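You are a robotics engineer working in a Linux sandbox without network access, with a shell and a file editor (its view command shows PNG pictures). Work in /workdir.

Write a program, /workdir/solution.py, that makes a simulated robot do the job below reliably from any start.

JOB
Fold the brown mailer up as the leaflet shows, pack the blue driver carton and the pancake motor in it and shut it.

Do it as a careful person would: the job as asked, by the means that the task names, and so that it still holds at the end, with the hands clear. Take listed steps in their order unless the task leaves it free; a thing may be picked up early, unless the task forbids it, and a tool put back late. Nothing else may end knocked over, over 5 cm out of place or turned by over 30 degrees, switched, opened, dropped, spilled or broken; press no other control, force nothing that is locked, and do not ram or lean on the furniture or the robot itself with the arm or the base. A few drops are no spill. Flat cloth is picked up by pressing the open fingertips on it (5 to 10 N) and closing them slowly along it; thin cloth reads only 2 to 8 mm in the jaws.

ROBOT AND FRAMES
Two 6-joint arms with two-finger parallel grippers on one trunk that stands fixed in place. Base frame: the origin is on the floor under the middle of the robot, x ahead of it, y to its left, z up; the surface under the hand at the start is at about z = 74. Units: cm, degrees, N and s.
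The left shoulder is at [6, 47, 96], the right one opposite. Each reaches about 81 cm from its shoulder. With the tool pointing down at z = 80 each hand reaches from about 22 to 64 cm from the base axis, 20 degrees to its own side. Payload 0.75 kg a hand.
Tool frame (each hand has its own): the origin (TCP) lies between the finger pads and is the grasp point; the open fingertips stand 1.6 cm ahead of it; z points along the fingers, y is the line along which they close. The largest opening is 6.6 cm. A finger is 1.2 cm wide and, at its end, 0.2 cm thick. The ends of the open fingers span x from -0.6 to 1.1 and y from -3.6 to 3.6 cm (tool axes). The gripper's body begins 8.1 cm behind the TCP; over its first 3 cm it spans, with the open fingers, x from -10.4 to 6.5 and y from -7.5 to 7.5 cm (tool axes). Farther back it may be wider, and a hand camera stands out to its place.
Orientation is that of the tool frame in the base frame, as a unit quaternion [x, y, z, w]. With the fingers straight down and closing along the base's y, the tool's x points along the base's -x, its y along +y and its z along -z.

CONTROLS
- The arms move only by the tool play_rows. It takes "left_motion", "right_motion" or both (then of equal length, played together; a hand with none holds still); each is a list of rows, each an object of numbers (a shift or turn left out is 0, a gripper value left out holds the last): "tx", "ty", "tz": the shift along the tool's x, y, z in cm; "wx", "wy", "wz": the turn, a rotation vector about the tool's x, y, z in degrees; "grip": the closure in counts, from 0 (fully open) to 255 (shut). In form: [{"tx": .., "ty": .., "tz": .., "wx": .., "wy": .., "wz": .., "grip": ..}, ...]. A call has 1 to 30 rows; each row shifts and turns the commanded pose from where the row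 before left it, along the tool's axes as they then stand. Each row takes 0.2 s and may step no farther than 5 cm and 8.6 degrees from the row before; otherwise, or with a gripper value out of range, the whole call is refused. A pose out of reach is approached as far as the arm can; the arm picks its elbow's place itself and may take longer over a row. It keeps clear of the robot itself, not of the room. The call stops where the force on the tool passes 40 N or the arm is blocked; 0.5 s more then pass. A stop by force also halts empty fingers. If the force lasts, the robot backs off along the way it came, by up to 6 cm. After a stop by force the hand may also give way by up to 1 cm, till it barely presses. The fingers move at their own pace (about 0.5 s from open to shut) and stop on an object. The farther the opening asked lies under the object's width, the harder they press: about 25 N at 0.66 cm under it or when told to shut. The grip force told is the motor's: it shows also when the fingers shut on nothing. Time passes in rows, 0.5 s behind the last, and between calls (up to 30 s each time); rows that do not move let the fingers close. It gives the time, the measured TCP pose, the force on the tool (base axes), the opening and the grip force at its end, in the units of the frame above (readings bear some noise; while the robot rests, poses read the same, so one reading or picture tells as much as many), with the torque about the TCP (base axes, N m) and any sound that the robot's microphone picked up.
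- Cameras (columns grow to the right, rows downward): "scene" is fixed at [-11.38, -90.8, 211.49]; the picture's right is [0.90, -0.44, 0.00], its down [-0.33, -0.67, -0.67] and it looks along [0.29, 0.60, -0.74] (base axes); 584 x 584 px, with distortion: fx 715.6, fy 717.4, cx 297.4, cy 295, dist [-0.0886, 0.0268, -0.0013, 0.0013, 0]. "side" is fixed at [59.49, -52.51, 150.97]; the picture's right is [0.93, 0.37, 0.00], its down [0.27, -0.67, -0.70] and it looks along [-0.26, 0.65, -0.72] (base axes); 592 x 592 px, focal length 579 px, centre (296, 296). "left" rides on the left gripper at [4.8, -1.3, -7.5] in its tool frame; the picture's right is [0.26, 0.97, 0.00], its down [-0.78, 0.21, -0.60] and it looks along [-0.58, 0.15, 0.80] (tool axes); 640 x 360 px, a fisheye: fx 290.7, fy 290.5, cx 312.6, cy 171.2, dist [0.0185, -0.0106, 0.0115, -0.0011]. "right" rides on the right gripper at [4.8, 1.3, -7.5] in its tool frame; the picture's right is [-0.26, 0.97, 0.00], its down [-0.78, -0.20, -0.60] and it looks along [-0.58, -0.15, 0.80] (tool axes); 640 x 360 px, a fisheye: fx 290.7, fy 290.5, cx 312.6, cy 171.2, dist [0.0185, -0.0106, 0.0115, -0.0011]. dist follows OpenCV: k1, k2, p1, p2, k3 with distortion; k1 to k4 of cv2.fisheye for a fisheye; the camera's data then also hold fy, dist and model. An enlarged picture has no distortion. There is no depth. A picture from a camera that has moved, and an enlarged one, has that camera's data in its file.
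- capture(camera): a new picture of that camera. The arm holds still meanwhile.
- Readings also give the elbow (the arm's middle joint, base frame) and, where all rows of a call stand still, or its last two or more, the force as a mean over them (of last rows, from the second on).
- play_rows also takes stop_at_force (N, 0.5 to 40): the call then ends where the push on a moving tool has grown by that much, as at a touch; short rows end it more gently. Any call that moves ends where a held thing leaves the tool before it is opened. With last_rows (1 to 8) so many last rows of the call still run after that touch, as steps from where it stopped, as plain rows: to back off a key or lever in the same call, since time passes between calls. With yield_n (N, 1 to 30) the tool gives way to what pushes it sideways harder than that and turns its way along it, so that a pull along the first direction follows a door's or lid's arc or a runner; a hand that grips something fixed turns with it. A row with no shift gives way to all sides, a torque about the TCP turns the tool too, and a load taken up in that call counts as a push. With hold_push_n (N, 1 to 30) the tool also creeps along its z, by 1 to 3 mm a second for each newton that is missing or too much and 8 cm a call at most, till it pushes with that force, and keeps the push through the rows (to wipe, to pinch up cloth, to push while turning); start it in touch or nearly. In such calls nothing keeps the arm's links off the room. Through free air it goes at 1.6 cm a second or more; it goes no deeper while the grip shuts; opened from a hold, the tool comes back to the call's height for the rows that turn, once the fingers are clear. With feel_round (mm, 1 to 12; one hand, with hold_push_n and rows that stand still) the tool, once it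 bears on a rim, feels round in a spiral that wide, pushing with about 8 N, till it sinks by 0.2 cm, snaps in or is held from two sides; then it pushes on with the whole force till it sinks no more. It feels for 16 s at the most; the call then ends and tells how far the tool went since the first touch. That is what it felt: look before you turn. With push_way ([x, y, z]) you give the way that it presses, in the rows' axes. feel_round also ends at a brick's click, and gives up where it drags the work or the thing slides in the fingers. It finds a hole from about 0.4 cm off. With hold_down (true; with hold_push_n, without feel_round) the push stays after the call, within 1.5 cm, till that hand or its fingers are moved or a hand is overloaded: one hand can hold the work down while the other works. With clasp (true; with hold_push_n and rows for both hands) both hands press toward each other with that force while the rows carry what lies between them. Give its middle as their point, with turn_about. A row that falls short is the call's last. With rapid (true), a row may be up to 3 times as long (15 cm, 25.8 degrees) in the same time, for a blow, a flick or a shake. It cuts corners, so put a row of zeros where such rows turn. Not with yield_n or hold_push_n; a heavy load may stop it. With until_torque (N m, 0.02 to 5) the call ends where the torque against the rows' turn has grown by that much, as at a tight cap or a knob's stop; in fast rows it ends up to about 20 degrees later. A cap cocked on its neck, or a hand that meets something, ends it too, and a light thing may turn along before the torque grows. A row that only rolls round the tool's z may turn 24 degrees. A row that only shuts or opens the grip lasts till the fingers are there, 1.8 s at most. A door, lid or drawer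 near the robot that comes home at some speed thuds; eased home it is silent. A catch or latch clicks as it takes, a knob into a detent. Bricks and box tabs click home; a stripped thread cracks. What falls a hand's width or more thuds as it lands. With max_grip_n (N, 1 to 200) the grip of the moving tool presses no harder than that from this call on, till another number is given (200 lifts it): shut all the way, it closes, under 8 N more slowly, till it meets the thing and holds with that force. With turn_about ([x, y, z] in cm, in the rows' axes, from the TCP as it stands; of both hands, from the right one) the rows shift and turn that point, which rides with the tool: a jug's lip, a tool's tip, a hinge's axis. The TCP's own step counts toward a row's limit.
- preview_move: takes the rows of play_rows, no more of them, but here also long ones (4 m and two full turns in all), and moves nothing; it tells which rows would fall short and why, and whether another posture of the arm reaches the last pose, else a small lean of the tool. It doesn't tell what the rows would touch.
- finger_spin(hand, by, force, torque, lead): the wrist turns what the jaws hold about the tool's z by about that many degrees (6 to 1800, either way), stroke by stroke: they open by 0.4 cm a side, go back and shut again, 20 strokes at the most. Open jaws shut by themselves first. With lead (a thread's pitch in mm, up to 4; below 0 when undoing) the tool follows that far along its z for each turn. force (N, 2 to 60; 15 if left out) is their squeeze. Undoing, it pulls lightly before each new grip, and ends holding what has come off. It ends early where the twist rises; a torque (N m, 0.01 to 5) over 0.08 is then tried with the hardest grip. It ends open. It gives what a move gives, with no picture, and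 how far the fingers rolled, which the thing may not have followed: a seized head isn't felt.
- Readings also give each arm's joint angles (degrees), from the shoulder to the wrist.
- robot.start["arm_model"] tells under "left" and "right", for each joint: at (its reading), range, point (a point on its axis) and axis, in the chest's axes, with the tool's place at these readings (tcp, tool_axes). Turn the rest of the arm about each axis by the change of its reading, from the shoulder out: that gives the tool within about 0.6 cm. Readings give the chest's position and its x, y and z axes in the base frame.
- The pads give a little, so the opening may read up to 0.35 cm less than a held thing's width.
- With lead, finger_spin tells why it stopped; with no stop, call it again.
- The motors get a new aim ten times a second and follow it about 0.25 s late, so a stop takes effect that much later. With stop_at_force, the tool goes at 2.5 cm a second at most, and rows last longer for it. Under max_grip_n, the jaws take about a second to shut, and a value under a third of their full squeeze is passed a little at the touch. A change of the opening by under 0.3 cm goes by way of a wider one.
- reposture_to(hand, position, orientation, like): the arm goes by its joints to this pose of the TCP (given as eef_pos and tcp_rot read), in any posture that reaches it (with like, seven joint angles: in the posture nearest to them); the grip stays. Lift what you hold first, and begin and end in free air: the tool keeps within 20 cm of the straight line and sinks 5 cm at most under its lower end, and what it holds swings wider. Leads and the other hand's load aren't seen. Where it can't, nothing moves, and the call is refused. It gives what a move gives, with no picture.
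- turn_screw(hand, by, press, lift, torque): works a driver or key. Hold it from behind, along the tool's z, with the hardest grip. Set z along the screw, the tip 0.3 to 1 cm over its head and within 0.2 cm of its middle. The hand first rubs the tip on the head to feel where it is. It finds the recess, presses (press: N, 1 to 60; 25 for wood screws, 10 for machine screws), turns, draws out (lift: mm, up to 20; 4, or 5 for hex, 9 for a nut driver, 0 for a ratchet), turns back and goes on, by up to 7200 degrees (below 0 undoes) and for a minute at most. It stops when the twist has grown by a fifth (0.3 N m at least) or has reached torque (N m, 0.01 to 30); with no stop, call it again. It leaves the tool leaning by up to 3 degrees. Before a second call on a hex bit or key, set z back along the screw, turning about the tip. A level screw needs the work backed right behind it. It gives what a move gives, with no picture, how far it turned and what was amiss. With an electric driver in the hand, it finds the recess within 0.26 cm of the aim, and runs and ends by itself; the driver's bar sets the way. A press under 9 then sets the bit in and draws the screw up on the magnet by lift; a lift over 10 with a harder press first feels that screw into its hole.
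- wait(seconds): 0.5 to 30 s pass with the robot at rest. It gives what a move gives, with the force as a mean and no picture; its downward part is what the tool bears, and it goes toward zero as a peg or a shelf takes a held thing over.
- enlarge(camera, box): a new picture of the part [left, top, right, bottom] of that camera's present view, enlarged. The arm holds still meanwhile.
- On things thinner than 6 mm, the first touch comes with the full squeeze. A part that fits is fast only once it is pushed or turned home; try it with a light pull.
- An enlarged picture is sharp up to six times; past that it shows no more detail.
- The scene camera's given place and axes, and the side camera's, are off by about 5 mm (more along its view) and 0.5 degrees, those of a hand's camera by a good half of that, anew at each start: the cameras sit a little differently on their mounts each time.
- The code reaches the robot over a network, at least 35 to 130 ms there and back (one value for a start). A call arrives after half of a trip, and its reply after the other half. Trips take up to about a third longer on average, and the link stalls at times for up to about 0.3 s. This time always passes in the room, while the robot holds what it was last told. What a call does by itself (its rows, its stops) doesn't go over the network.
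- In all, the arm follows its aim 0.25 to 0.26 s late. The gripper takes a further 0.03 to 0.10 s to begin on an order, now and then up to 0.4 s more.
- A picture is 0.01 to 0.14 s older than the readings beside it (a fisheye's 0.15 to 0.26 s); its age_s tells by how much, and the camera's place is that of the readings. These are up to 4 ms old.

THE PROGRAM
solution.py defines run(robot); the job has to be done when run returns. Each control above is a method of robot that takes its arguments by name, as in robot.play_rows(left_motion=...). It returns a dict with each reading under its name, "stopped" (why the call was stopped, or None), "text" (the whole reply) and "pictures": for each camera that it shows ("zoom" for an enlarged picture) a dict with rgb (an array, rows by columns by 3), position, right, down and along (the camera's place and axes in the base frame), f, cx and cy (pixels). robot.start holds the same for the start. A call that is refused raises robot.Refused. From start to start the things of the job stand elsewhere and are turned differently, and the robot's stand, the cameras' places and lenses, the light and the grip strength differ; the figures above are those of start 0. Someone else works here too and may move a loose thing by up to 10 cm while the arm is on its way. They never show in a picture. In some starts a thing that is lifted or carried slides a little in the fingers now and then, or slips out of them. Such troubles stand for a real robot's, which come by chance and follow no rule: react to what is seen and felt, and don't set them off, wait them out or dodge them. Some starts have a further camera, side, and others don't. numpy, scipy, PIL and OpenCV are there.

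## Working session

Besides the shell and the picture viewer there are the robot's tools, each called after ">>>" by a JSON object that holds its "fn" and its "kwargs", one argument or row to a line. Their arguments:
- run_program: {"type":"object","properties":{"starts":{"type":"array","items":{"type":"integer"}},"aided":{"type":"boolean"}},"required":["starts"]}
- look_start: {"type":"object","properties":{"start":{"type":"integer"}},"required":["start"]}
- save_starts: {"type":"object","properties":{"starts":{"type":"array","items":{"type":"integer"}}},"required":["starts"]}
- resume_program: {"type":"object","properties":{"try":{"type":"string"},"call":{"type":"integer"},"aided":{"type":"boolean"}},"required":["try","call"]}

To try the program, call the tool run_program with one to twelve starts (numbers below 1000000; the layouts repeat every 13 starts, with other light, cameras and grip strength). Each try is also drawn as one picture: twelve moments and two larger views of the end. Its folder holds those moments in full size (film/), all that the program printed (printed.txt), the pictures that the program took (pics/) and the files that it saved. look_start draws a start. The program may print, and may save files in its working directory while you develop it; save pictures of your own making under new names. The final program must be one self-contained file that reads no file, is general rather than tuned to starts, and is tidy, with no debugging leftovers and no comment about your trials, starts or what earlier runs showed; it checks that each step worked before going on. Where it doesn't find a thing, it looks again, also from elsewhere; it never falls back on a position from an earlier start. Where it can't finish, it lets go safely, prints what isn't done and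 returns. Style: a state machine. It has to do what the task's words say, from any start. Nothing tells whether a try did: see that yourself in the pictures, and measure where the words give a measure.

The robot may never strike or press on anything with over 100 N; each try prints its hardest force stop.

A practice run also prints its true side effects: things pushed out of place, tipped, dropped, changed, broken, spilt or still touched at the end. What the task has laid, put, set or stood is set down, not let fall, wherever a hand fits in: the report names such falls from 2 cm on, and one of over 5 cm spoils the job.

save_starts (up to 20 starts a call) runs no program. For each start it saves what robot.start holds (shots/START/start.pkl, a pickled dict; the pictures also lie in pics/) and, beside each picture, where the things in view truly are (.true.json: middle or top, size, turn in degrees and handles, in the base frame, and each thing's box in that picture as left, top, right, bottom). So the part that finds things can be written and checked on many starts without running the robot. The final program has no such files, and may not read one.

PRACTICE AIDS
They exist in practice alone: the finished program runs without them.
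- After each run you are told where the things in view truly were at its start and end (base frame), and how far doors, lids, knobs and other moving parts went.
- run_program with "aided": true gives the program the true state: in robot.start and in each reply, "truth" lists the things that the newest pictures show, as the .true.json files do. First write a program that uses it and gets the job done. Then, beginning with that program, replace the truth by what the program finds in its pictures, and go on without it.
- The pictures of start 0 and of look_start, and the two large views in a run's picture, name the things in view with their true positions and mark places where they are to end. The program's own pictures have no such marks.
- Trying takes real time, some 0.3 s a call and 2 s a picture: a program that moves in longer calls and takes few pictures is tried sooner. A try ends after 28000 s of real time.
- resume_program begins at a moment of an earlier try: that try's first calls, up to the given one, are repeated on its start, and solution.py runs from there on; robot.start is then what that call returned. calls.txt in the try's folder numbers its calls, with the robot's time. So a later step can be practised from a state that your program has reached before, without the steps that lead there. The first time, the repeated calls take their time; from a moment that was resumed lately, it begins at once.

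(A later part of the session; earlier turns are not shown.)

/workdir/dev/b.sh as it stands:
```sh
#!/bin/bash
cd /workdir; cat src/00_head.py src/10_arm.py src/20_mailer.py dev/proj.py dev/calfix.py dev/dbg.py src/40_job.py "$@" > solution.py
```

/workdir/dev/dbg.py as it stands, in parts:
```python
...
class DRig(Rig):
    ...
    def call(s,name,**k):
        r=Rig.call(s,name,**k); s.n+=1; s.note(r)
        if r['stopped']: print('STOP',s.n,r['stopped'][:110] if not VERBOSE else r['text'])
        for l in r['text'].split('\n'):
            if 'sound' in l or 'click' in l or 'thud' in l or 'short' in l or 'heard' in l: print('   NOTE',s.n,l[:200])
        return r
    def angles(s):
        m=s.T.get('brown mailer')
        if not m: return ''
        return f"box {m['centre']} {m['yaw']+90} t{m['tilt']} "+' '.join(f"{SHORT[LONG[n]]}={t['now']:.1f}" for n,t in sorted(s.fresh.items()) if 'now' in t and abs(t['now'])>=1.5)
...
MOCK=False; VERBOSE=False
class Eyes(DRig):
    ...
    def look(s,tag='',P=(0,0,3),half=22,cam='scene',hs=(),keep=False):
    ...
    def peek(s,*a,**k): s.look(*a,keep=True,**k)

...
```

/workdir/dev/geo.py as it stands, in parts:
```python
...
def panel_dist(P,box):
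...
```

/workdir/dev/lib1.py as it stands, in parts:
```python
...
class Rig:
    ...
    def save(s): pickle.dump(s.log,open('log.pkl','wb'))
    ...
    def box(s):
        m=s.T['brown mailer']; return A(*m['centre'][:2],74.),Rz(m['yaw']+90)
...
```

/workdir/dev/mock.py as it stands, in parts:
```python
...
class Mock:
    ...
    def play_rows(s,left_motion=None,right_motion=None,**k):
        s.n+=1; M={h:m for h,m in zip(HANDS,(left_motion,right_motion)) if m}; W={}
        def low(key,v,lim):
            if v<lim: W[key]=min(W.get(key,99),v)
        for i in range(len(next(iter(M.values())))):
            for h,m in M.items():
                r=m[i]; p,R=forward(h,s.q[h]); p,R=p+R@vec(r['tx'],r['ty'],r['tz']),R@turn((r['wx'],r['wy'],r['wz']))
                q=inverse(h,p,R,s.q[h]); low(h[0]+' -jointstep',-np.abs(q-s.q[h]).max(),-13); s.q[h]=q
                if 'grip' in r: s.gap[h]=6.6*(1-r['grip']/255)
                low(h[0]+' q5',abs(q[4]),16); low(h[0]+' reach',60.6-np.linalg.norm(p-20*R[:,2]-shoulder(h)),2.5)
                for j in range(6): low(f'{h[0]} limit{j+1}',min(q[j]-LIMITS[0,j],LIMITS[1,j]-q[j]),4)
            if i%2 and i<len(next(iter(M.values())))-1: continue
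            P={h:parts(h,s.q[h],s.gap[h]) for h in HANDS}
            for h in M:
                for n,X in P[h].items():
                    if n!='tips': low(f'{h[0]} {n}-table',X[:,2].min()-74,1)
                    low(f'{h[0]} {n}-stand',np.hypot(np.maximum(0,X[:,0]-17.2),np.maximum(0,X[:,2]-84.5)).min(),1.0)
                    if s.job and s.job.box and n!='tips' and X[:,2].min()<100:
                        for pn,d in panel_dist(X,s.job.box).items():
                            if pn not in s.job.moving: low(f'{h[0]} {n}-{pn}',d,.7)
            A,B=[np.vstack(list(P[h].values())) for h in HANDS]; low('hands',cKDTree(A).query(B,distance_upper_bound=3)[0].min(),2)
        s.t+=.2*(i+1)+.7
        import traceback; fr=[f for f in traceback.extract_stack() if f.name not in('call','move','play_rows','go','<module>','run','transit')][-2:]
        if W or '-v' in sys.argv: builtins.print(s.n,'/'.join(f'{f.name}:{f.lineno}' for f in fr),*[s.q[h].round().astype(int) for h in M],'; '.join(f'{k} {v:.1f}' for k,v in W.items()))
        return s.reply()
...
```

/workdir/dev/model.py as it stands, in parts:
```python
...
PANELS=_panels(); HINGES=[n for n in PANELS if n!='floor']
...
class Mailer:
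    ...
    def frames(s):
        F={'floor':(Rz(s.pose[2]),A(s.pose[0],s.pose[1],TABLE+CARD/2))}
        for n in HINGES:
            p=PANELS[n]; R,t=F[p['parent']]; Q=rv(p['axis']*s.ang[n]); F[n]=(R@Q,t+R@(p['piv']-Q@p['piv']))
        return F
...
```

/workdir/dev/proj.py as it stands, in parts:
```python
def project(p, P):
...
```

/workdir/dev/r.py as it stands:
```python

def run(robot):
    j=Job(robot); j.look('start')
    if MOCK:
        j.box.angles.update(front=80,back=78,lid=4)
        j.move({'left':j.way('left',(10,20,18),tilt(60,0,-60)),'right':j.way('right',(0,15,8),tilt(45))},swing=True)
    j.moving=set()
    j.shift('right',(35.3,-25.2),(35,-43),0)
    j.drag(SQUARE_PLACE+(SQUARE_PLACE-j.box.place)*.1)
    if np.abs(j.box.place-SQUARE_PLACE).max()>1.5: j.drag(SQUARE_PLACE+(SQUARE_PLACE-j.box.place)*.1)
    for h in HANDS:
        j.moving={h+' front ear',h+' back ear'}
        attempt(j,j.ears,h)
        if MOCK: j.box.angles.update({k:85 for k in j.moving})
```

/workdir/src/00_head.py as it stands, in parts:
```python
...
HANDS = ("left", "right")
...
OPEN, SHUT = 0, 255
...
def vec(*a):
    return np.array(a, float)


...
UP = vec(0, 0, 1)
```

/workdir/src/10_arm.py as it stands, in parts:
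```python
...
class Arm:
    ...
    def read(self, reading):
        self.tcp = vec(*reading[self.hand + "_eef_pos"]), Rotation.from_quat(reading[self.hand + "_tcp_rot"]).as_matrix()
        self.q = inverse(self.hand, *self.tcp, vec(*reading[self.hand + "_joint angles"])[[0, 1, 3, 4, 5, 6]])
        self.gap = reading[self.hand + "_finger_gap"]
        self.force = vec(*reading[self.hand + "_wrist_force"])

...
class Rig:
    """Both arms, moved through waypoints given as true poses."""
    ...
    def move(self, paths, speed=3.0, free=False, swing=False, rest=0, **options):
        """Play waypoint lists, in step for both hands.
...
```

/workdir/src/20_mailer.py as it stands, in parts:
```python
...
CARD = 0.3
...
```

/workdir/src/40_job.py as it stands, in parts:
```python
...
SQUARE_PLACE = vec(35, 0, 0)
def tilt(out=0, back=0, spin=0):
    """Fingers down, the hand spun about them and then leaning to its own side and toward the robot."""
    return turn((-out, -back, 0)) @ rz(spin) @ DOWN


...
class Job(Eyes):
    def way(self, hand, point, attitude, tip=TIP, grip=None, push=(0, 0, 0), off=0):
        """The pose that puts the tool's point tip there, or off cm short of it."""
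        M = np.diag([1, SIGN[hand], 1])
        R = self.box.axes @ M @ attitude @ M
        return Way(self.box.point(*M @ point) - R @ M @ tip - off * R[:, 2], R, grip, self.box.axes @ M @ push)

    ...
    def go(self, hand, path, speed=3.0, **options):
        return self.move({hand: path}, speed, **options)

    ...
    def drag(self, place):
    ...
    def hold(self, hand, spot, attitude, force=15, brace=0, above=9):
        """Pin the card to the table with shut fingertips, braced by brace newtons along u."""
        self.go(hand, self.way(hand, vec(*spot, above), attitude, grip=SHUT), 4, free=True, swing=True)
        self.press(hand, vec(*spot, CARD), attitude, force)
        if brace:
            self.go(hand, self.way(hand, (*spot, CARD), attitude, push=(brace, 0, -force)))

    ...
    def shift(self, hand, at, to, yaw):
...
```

```bash
cd /workdir && ls runs/049_start7 runs/049_start7/film runs/049_start7/pics; cat runs/049_start7/calls.txt | tail -60 | cut -c1-120; cat dev/m.py
```

```text
runs/049_start7:
calls.txt
film
film.png
out.txt
pics
printed.txt
solution.py

runs/049_start7/film:
00_113s.png
01_121s.png
02_139s.png
03_147s.png
04_160s.png
05_169s.png
06_193s.png
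07_208s.png
08_233s.png
09_246s.png
10_278s.png
11_288s.png

runs/049_start7/pics:
120_zoom.json
120_zoom.png
121_scene.json
121_scene.png
137_zoom.json
137_zoom.png
145_zoom.json
145_zoom.png
149_zoom.json
149_zoom.png
153_zoom.json
153_zoom.png
157_zoom.json
157_zoom.png
159_zoom.json
159_zoom.png
170_zoom.json
170_zoom.png
173_zoom.json
173_zoom.png
178_zoom.json
178_zoom.png
181_zoom.json
181_zoom.png
183_zoom.json
183_zoom.png
86 147.0 s enlarge
87 152.7 s wait
88 152.8 s enlarge
89 157.4 s play_rows
90 159.4 s play_rows
91 159.5 s enlarge
92 159.7 s capture
93 162.5 s play_rows
94 164.3 s play_rows
95 166.5 s play_rows
96 169.3 s play_rows
97 171.6 s play_rows
98 173.4 s play_rows
99 177.7 s play_rows
100 179.7 s play_rows
101 181.5 s play_rows
102 188.3 s play_rows
103 193.4 s play_rows
104 195.6 s play_rows
105 195.8 s enlarge
106 199.5 s play_rows
107 201.5 s play_rows
108 203.3 s play_rows
109 207.9 s play_rows
110 209.6 s play_rows
111 213.9 s play_rows
112 213.9 s enlarge
113 218.6 s wait
114 220.8 s play_rows
115 220.9 s enlarge
116 222.6 s play_rows
117 224.2 s play_rows
118 228.5 s play_rows
119 228.6 s enlarge
120 233.2 s wait
121 235.4 s play_rows
122 235.5 s enlarge
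123 238.4 s play_rows
124 238.4 s enlarge
125 245.1 s play_rows
126 245.9 s play_rows
127 248.0 s play_rows
128 249.8 s play_rows
129 256.5 s play_rows
130 257.3 s play_rows
131 258.9 s play_rows
132 263.2 s play_rows
133 263.3 s enlarge
134 268.0 s wait
135 270.3 s play_rows
136 270.4 s enlarge
137 272.2 s play_rows
138 273.9 s play_rows
139 278.2 s play_rows
140 278.3 s enlarge
141 282.9 s wait
142 285.1 s play_rows
143 285.2 s enlarge
144 288.1 s play_rows
145 288.2 s enlarge
import sys,glob
from PIL import Image, ImageDraw
run=sorted(glob.glob('/workdir/runs/*'))[-1] if sys.argv[1]=='-' else glob.glob(f'/workdir/runs/{sys.argv[1]}*')[0]
fs=[f for f in sorted(glob.glob(run+'/pics/*.png')) if not f.split('/')[-1].startswith('000')]
if len(sys.argv)>2 and sys.argv[2]!='-': fs=eval('fs['+sys.argv[2]+']')
S=int(sys.argv[3]) if len(sys.argv)>3 else 400
C=min(len(fs),max(1,1600//S)); W=Image.new('RGB',(C*S,((len(fs)-1)//C+1)*S))
for i,f in enumerate(fs):
    im=Image.open(f).convert('RGB'); im.thumbnail((S,S)); ImageDraw.Draw(im).text((3,3),f.split('/')[-1][:-4],fill=(255,0,0)); W.paste(im,((i%C)*S,(i//C)*S))
W.save('/workdir/pics/a.png'); print(run,len(fs))
```

View /workdir/pics/leaf.png

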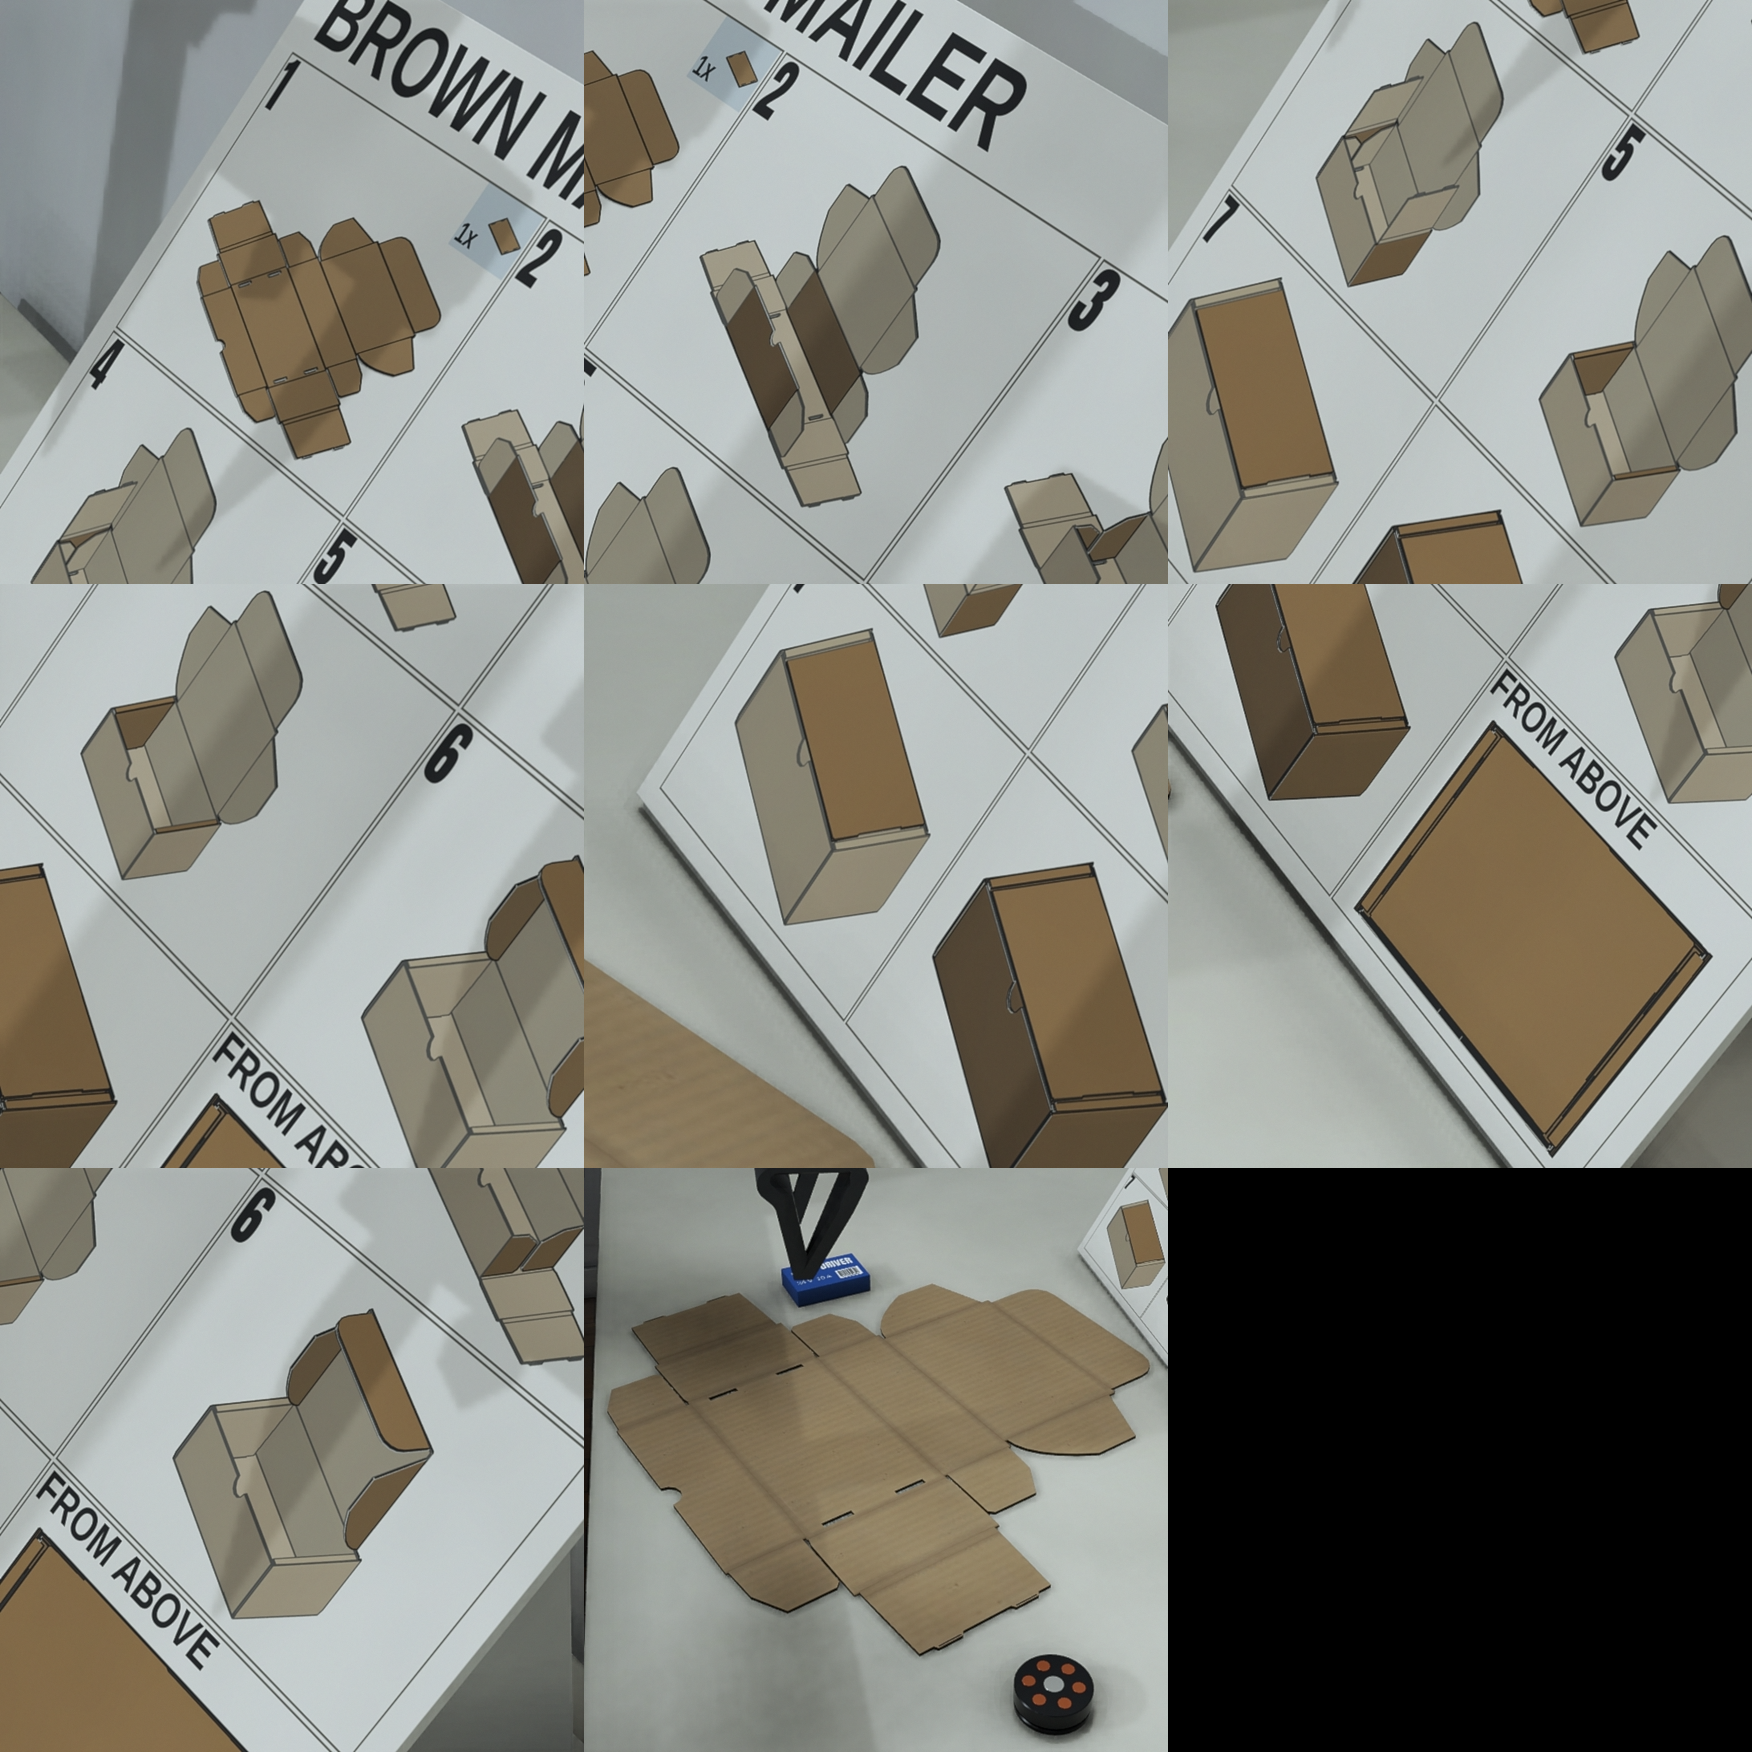

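```bash
cd /workdir && python3 dev/m.py 049 - 400
```

```text
/workdir/runs/049_start7 13
```

View /workdir/pics/a.png

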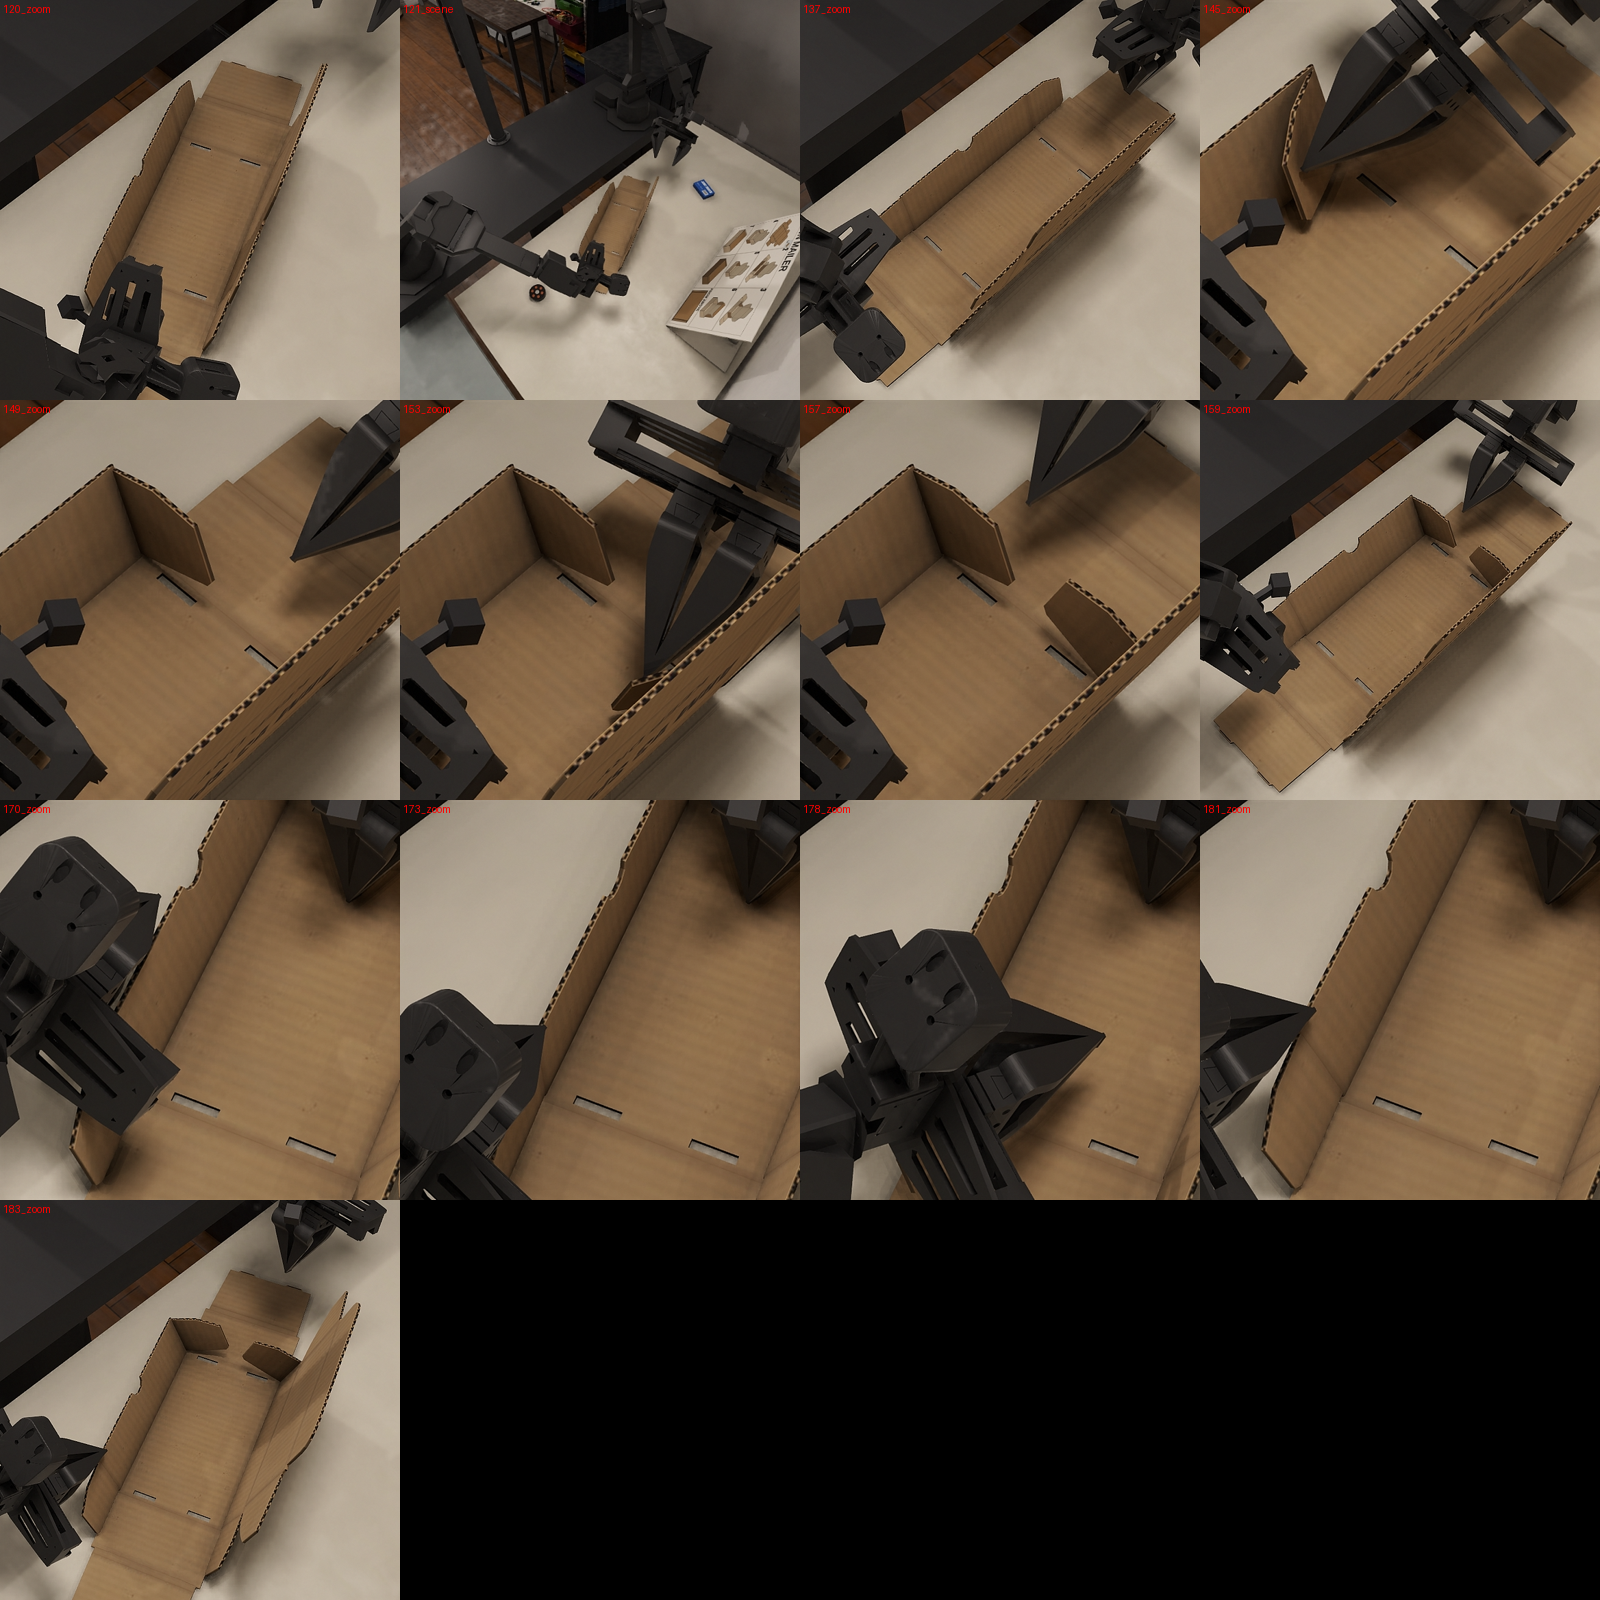

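```bash
cd /workdir && cat dev/proj.py; cat dev/model.py; cat dev/t1.py; cat > dev/ov.py <<'EOF'
exec(open('/workdir/dev/geo.py').read())
import json
from PIL import Image
def load(f):
    c=json.load(open(f[:-4]+'.json')); c={k:(np.array(v) if isinstance(v,list) else v) for k,v in c.items()}; c['rgb']=np.array(Image.open(f).convert('RGB')); return c
def draw(im,c,box,col,names=None,S=1):
    for n,(R,t) in box.frames().items():
        if names and n not in names: continue
        o=PANELS[n].outline; P=np.c_[o,np.zeros(len(o))]; 
        Q=np.vstack([np.linspace(a,b,8) for a,b in zip(P,np.roll(P,-1,0))])@R.T+t
        uv=np.array([project(c,q) for q in Q]); cv2.polylines(im,[(((uv+.5)*S-.5)*16).astype(np.int32)],True,col,1,cv2.LINE_AA,4)
EOF
cat > /tmp/a.py <<'EOF'
exec(open('/workdir/dev/ov.py').read())
c=load('/workdir/runs/049_start7/pics/137_zoom.png'); im=cv2.resize(c['rgb'],None,fx=2,fy=2)
draw(im,c,Mailer(35.3,.5,1,dict(front=79,back=78,lid=4)),(0,255,0),['floor','front','back','lid','tuck'],2)
draw(im,c,Mailer(35.3,.5,1,dict(front=68.6,back=72,lid=4)),(255,0,0),['front','back','lid','tuck'],2)
Image.fromarray(im).save('/workdir/pics/b.png')
EOF
python3 /tmp/a.py
```

```text
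def project(p, P):
    P=np.asarray(P,float); d=P-np.asarray(p['position'])
    x=d@np.asarray(p['right']); y=d@np.asarray(p['down']); z=d@np.asarray(p['along'])
    m=p.get('model')
    if m=='fisheye':
        r=np.hypot(x,y)+1e-12; th=np.arctan2(r,z); k=p['dist']; t2=th*th
        td=th*(1+t2*(k[0]+t2*(k[1]+t2*(k[2]+t2*k[3]))))
        a=x/r*td; b=y/r*td
    else:
        a=x/z; b=y/z
        if m=='radial':
            k1,k2,p1,p2,k3=p['dist']; r2=a*a+b*b; g=1+r2*(k1+r2*(k2+r2*k3))
            a,b=a*g+2*p1*a*b+p2*(r2+2*a*a), b*g+p1*(r2+2*b*b)+2*p2*a*b
    return np.stack([p['f']*a+p['cx'], p.get('fy',p['f'])*b+p['cy']],-1)
TABLE=74.0; CARD=0.3
def _panels():
    P={}
    def add(n,parent,piv,axis,out,hinges): P[n]=dict(parent=parent,piv=A(*piv,0),axis=A(*axis,0),out=np.array(out,float),hinges=hinges)
    add('floor',None,(0,0),(0,0),[(-5.9,-9.83),(5.9,-9.83),(5.9,9.83),(-5.9,9.83)],(0,1,2,3))
    add('F','floor',(-5.9,0),(0,1),[(-5.9,-9.48),(-5.9,9.48),(-12.19,9.48),(-12.19,1.05),(-11.45,.74),(-11.14,0),(-11.45,-.74),(-12.19,-1.05),(-12.19,-9.48)],(0,1,8))
    add('B','floor',(5.9,0),(0,-1),[(5.9,-9.48),(12.23,-9.48),(12.23,9.48),(5.9,9.48)],(0,1,2,3))
    add('lid','B',(12.23,0),(0,-1),[(12.23,-8.72),(23.65,-8.72),(23.65,8.72),(12.23,8.72)],(0,1,2,3))
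    add('tuck','lid',(23.65,0),(0,-1),[(23.65,-8.27),(27.4,-8.27),(28.4,-8.0),(29.1,-7.3),(29.38,-6.3),(29.38,6.3),(29.1,7.3),(28.4,8.0),(27.4,8.27),(23.65,8.27)],(9,))
    for S,m in (('L',1),('R',-1)):
        side=lambda pts:[(u,m*v) for u,v in pts]
        ear=[(6.23,9.48),(12.03,9.48),(11.82,12.55),(10.4,15.08),(6.65,15.08),(6.23,14.62)]
        add(S+'fe','F',(-9,m*9.48),(m,0),side([(-u,v) for u,v in ear]),(0,))
        add(S+'be','B',(9,m*9.48),(m,0),side(ear),(0,))
        add(S+'o','floor',(0,m*9.83),(m,0),side([(-6.05,9.83),(6.05,9.83),(6.05,16.14),(-6.05,16.14)]),(0,2))
        add(S+'t',S+'o',(0,m*16.14),(m,0),side([(-5.68,16.14),(5.68,16.14),(5.68,16.82),(-5.68,16.82)]),(0,2))
        add(S+'i',S+'t',(0,m*16.82),(m,0),side([(-5.68,16.82),(5.68,16.82),(5.35,23.0),(4.28,23.0),(4.1,23.33),(2.2,23.33),(2.03,23.0),(-2.03,23.0),(-2.2,23.33),(-4.1,23.33),(-4.28,23.0),(-5.35,23.0)]),(0,))
        add(S+'w','lid',(18,m*8.72),(m,0),side([(12.48,8.72),(23.07,8.72),(21.15,14.15),(17.35,14.15),(15.4,12.9),(13.8,11.5),(12.8,10.05)]),(0,))
    return P
PANELS=_panels(); HINGES=[n for n in PANELS if n!='floor']
def chain(n): return [] if n=='floor' else chain(PANELS[n]['parent'])+[n]
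class Mailer:
    def __init__(s,x,y,yaw,ang=None):
        s.pose=A(x,y,yaw); s.ang={n:0. for n in HINGES}; s.ang.update(ang or {})
    def copy(s): return Mailer(*s.pose,s.ang)
    def frames(s):
        F={'floor':(Rz(s.pose[2]),A(s.pose[0],s.pose[1],TABLE+CARD/2))}
        for n in HINGES:
            p=PANELS[n]; R,t=F[p['parent']]; Q=rv(p['axis']*s.ang[n]); F[n]=(R@Q,t+R@(p['piv']-Q@p['piv']))
        return F
def inside(poly,q):
    x,y=q[:,0,None],q[:,1,None]; a,b=poly,np.roll(poly,-1,0)
    c=((a[:,1]>y)!=(b[:,1]>y))&(x<(b[:,0]-a[:,0])*(y-a[:,1])/(b[:,1]-a[:,1]+1e-12)+a[:,0])
    return c.sum(1)%2==1
def rim(n,step):
    p=PANELS[n]; o=p['out']; pts=[]
    for i in range(len(o)):
        a,b=o[i],o[(i+1)%len(o)]; L=np.linalg.norm(b-a)
        if L<.8: continue
        t=(b-a)/L; nn=A(t[1],-t[0])
        if inside(o,((a+b)/2+.05*nn)[None])[0]: nn=-nn
        k=max(1,int((L-.4)/step))
        for f in (np.arange(k)+.5)/k: pts.append([*(a+t*(.2+f*(L-.4))),*t,*nn,i in p['hinges']])
    return np.array(pts) if pts else np.zeros((0,7))
RIMS={n:rim(n,.6) for n in PANELS}
def draw(pic,M,col=(0,255,0),img=None):
    img=pic['rgb'].copy() if img is None else img
    for n,(R,t) in M.frames().items():
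        o=PANELS[n]['out']; o=np.vstack([o,o[:1]]); o=np.vstack([np.linspace(a,b,8) for a,b in zip(o[:-1],o[1:])])
        side=np.sign((pic['position']-t)@R[:,2])
        P=np.c_[o,np.full(len(o),side*CARD/2)]@R.T+t
        if ((P-pic['position'])@pic['along']).min()<-3: continue
        cv2.polylines(img,[(project(pic,P)*16).round().astype(np.int32)],False,col,1,cv2.LINE_AA,4)
    return img
def moved(pic,d,about):
    Q=rv(d[3:]); p=dict(pic); p['position']=about+d[:3]+Q@(pic['position']-about)
    for k in ('right','down','along'): p[k]=Q@pic[k]
    return p
import sys; sys.path.insert(0,'/workdir/dev')
exec(open('/workdir/dev/lib1.py').read()+open('/workdir/dev/kin.py').read()+open('/workdir/dev/model.py').read())
from PIL import Image
def bil(im,q): return cv2.remap(im,q[...,0].astype(np.float32),q[...,1].astype(np.float32),cv2.INTER_LINEAR,borderValue=0)
def fitcam(pic,M,about):
    rgb=pic['rgb'].astype(np.float32); br=(rgb[...,0]-rgb[...,2])/(rgb[...,0]+rgb[...,2]+25)
    lum=rgb.mean(2); tb=np.median(br[(lum>np.percentile(lum,80))&(br<.17)])
    f=np.clip((br-tb-.03)/.14,0,1).astype(np.float32)
    dark=cv2.dilate(cv2.morphologyEx(((lum<75)&(f<.5)).astype(np.uint8),cv2.MORPH_OPEN,np.ones((7,7))),np.ones((7,7))).astype(np.float32)
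    F=M.frames(); P=[];T=[];N=[]
    for n,(R,t) in F.items():
        r=RIMS[n]; r=r[r[:,6]==0]
        if not len(r): continue
        free=np.ones(len(r),bool)
        for k in PANELS: free&=~inside(PANELS[k]['out'],r[:,:2]+.5*r[:,4:6])
        r=r[free]; z=np.zeros((len(r),1))
        P.append(np.c_[r[:,:2],z+CARD/2]@R.T+t);T.append(np.c_[r[:,2:4],z]@R.T);N.append(np.c_[r[:,4:6],z]@R.T)
    P,T,N=map(np.vstack,(P,T,N)); d=np.zeros(6); H,W=f.shape
    for rad in (30,30,20,14,10,6,4,3,3):
        c=moved(pic,d,about); q=project(c,P); t=project(c,P+.05*T)-q; n=np.c_[t[:,1],-t[:,0]]; n/=np.linalg.norm(n,axis=1)[:,None]
        n*=np.sign(((project(c,P+.05*N)-q)*n).sum(1))[:,None]
        k=np.arange(-rad-3,rad+3.1,.5); Q=q[:,None]+n[:,None]*k[None,:,None]; pr=bil(f,Q); dk=bil(dark,Q)
        g=np.array([pr[:,i-4:i].mean(1)-pr[:,i+1:i+5].mean(1) for i in range(6,len(k)-6)]).T*(dk[:,6:-6]<.5); kk=k[6:-6]
        j=(g*(1-.3*np.abs(kk)/rad)).argmax(1); gm=g[np.arange(len(j)),j]; wg=np.clip(g-.7*gm[:,None],0,None)*(np.abs(kk-kk[j][:,None])<2.5); e=(wg*kk).sum(1)/(wg.sum(1)+1e-9)
        ok=(gm>.35)&(q[:,0]>5)&(q[:,0]<W-5)&(q[:,1]>5)&(q[:,1]<H-5)
        if pic.get('model')=='fisheye': ok&=np.hypot(q[:,0]-pic['cx'],q[:,1]-pic['cy'])<305
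        J=np.array([((project(moved(pic,d+.01*np.eye(6)[i],about),P)-q)*n).sum(1)/.01 for i in range(6)]).T[ok]; e=e[ok]; x=np.zeros(6); pw=np.diag(1/A(1,1,1,4,4,4)**2)
        for it in range(5):
            sg=max(.5,rad/5); w=1/(1+((e-J@x)/sg)**2)/sg**2
            Hs=J.T@(J*w[:,None])+pw; x=np.linalg.solve(Hs,J.T@(w*e)-pw@d)
        d=d+x
    return d,ok.sum(),np.median(np.abs(e-J@x)),np.sqrt(np.diag(np.linalg.inv(Hs)))
if __name__=='__main__':
  ims=[];ALL={}
  for run,Ms in (('005_start6',[(31.0,6.8,4.2),(31.25,6.5,4.2)]),('005_start7',[(30.1,9.2,10.2),(30.2,9.0,10.2)])):
    out=pickle.load(open(f'/workdir/runs/{run}/cal.pkl','rb')); ALL[run]=out
    for o in out:
        if 'pic' not in o: continue
        M=Mailer(*Ms[o['h']!='left']); ab=o['meas'][0] if 'meas' in o else A(35,8,74)
        d,n,e,sd=fitcam(o['pic'],M,ab); o['d']=d;o['sd']=sd
        R=o['meas'][1] if 'meas' in o else np.eye(3)
        print(o['h'][:2],o.get('q',A(0)).round(),d,'tool',R.T@d[:3],(R.T@d[3:]).round(1),n,round(e,2),sd[:3].max().round(2))
        ims.append(draw(moved(o['pic'],d,ab),M)[:360,:640])
  pickle.dump(ALL,open('/workdir/dev/cal_all.pkl','wb'))
  Image.fromarray(np.vstack([np.hstack([ims[1],ims[7]]),np.hstack([ims[29],ims[41]])])).save('/workdir/pics/a.png')
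```

View /workdir/pics/b.png

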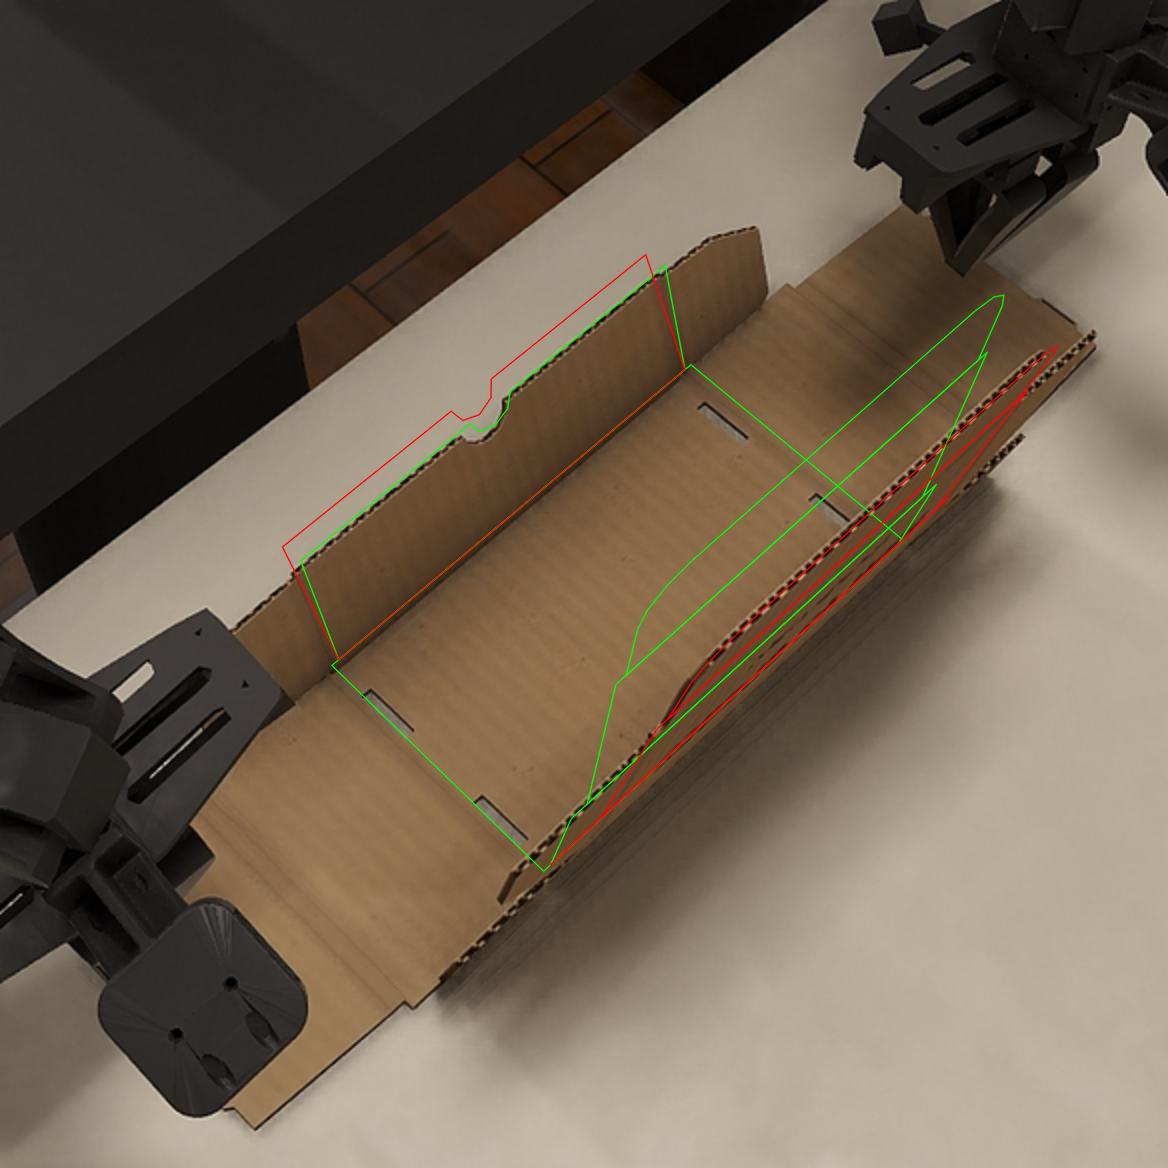

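```bash
cd /workdir && python3 - <<'EOF'
s=open('dev/mock.py').read()
s=s.replace("""                    if s.job and s.job.box and n!='tips' and X[:,2].min()<100:
                        for pn,d in panel_dist(X,s.job.box).items():
                            if pn not in s.job.moving: low(f'{h[0]} {n}-{pn}',d,.7)""","""                    strict=getattr(s.job,'swinging',False)
                    if s.job and s.job.box and (n!='tips' or strict) and X[:,2].min()<100:
                        for pn,d in panel_dist(X,s.job.box).items():
                            if strict or pn not in s.job.moving: low(f'{h[0]} {n}-{pn}',d,1.5 if strict else .7)""")
open('dev/mock.py','w').write(s)
s=open('dev/dbg.py').read()
s=s.replace("    def angles(s):","""    def move(s,*a,**k):
        s.swinging=k.get('swing',False); return Rig.move(s,*a,**k)
    def angles(s):""")
open('dev/dbg.py','w').write(s)
EOF
dev/b.sh dev/r.py; python3 dev/mock.py | grep -v '^\['; grep -h "" runs/048_start7/out.txt | tail -8
```

```text
9 drag:520 [ 41  15 141  21  14  45] [41 47 76 14 55  9] l q5 14.2
10 drag:521 [ 41  16 141  23  13  43] [41 47 76 14 54  8] l q5 12.8
11 drag:526 [ 38  24 125  21  24  28] [ 39  34 104  17  37  17] l q5 13.1; r fingers-back 0.0; r fingers-lid 0.0; r fingers-right back ear 0.0; r fingers-right wing 0.0; r rail-lid 0.0; r rail-right wing 0.0; r eye-right wing 0.3; r wrist-lid 0.0; r wrist-right wing 0.0; r d405-right wing 0.0
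27 ears:649/fold_ear:638 [  13   46  101   82   63 -121] l tips-left back ear 0.7
29 ears:649/fold_ear:640 [  38   40  115  129   47 -154] l rail-left wing 0.5
33 ears:647/hold:532 [ 55  28  91  12  43 136] l tips-left front ear 0.0; l tips-front 0.0; l d405-left wing 0.8
43 ears:649/fold_ear:638 [  13   47  100   81   63 -120] r tips-right back ear 0.7
45 ears:649/fold_ear:640 [  38   40  115  128   47 -154] r rail-right wing 0.5
time 140 calls 48
[8 126s] under | l e=[0.2  0.21 0.12] F=[-7  2  4] | r e=[ 0.19 -0.05  0.01] F=[-2 -4 20] | box [35.4, 8.3, 74.1] 24.0 t0 B=7.4 F=79.1
[10 131s] 66 | l e=[-0.08  0.   -0.02] F=[ 9 -2 -5] | r e=[ 0.19 -0.05  0.02] F=[-2 -4 20] | box [35.4, 8.3, 74.1] 24.0 t0 B=60.6 F=79.1 lid=10.3
[14 138s] hopped | l e=[ 0.06 -0.1   0.07] F=[-6  1  3] | r e=[-0.13  0.03  0.05] F=[-8 -5  3] | box [35.4, 8.2, 74.1] 24.0 t0 B=28.6 F=79.1
[16 141s] pressed [ 0.03 14.96  0.26] | r e=[ 0.01  0.05 -0.04] F=[-2 -2 21] 
[18 144s] 100 | l e=[ 0.09  0.11 -0.08] F=[ 7 -3 -3] | r e=[ 0.02  0.06 -0.04] F=[-7 -4 22] | box [35.4, 8.3, 74.2] 24.0 t0 B=95.5 F=79.1 lid=8.3
[20 147s] 146 | l e=[ 0.26  0.13 -0.13] F=[-2  4  4] | r e=[ 0.02  0.07 -0.04] F=[-7 -5 22] | box [35.4, 8.3, 74.1] 24.0 t0 B=137.0 F=79.1 lid=16.3 Rbe=-2.7
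[22 153s] dwelt [-10.01   6.47  10.79] | l e=[ 0.22  0.06 -0.14] F=[-2  4  2] | r e=[ 0.03  0.07 -0.04] F=[-6 -4 22] | box [35.4, 8.3, 74.1] 24.0 t0 B=137.7 F=79.1 lid=15.4 Rbe=-4.7
[25 160s] back done | box [35.3, 8.2, 74.2] 24.0 t0 B=77.8 F=79.1 lid=4.5
```

```bash
cd /workdir && cat > dev/r.py <<'EOF'

def run(robot):
    j=Job(robot); j.look('start')
    if MOCK:
        j.box.angles.update(front=80,back=78,lid=4)
        j.move({'left':j.way('left',(10,20,18),tilt(60,0,-60)),'right':j.way('right',(0,15,8),tilt(45))},swing=True)
    j.moving=set()
    L=lambda t: j.look(t,(0,0,4),7)
    L('a'); j.call('wait',seconds=20); L('waited')
    j.shift('right',(35.3,-25.2),(35,-43),0); L('shifted')
    spot, attitude = vec(0, 19.5, CARD), tilt(12)
    def both(up=0, grip=None):
        return {hand: j.way(hand, spot + up * UP, attitude, grip=grip) for hand in HANDS}
    j.move(both(10, SHUT), 4, free=True, swing=True); L('over')
    j.drag(SQUARE_PLACE+(SQUARE_PLACE-j.box.place)*.1); L('dragged')
    j.go('right',j.way('right',(-1.2,22,12),tilt(20,4,90)),4,free=True,swing=True); L('turned')
    j.hold('right',(-1.2, 2), tilt(20, 4, 90), 12, above=11); L('held')
    hand='left'; ear='left front ear'; m=-1
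    def arc(angle, along=0, reach=13.8):
        point, ahead = (j.box.spot(ear, m * 9.6, reach, z, **{ear: angle}) for z in (-CARD, 1 - CARD))
        return j.way(hand, point, tilt(63, -12, -85), grip=SHUT, push=along * (ahead - point))
    j.go(hand, arc(-22, 0, 19), 4, free=True, swing=True); L('near')
    j.go(hand, arc(-22), 2, free=True); L('behind')
    for A in ((5,20,40),(60,80,95),(110,125),(140,),(152,)):
        j.go(hand, [arc(a, 1.7) for a in A], 1); j.peek(f'{A}',(0,4,4),8,hs=HANDS)
    j.call('wait',seconds=4); j.peek('dwelt',(0,4,4),8,hs=HANDS)
    j.go(hand, [arc(130), arc(105), arc(80), arc(75, 0, 19)], 2, free=True); L('left')
EOF
dev/b.sh dev/r.py; python3 dev/mock.py | grep -v '^\['
```

```text
11 drag:520 [ 41  15 141  21  14  45] [41 47 76 14 55  9] l q5 14.2
12 drag:521 [ 41  16 141  23  13  43] [41 47 76 14 54  8] l q5 12.8
13 drag:526 [ 38  24 125  21  24  28] [ 39  34 104  17  37  17] l q5 13.1; r fingers-back 0.0; r fingers-lid 0.0; r fingers-right back ear 0.0; r fingers-right wing 0.0; r rail-lid 0.0; r rail-right wing 0.0; r eye-right wing 0.3; r wrist-lid 0.0; r wrist-right wing 0.0; r d405-right wing 0.0
26  [  38   41  113  100   56 -135] l fingers-left front ear 0.5
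time 91 calls 28
```

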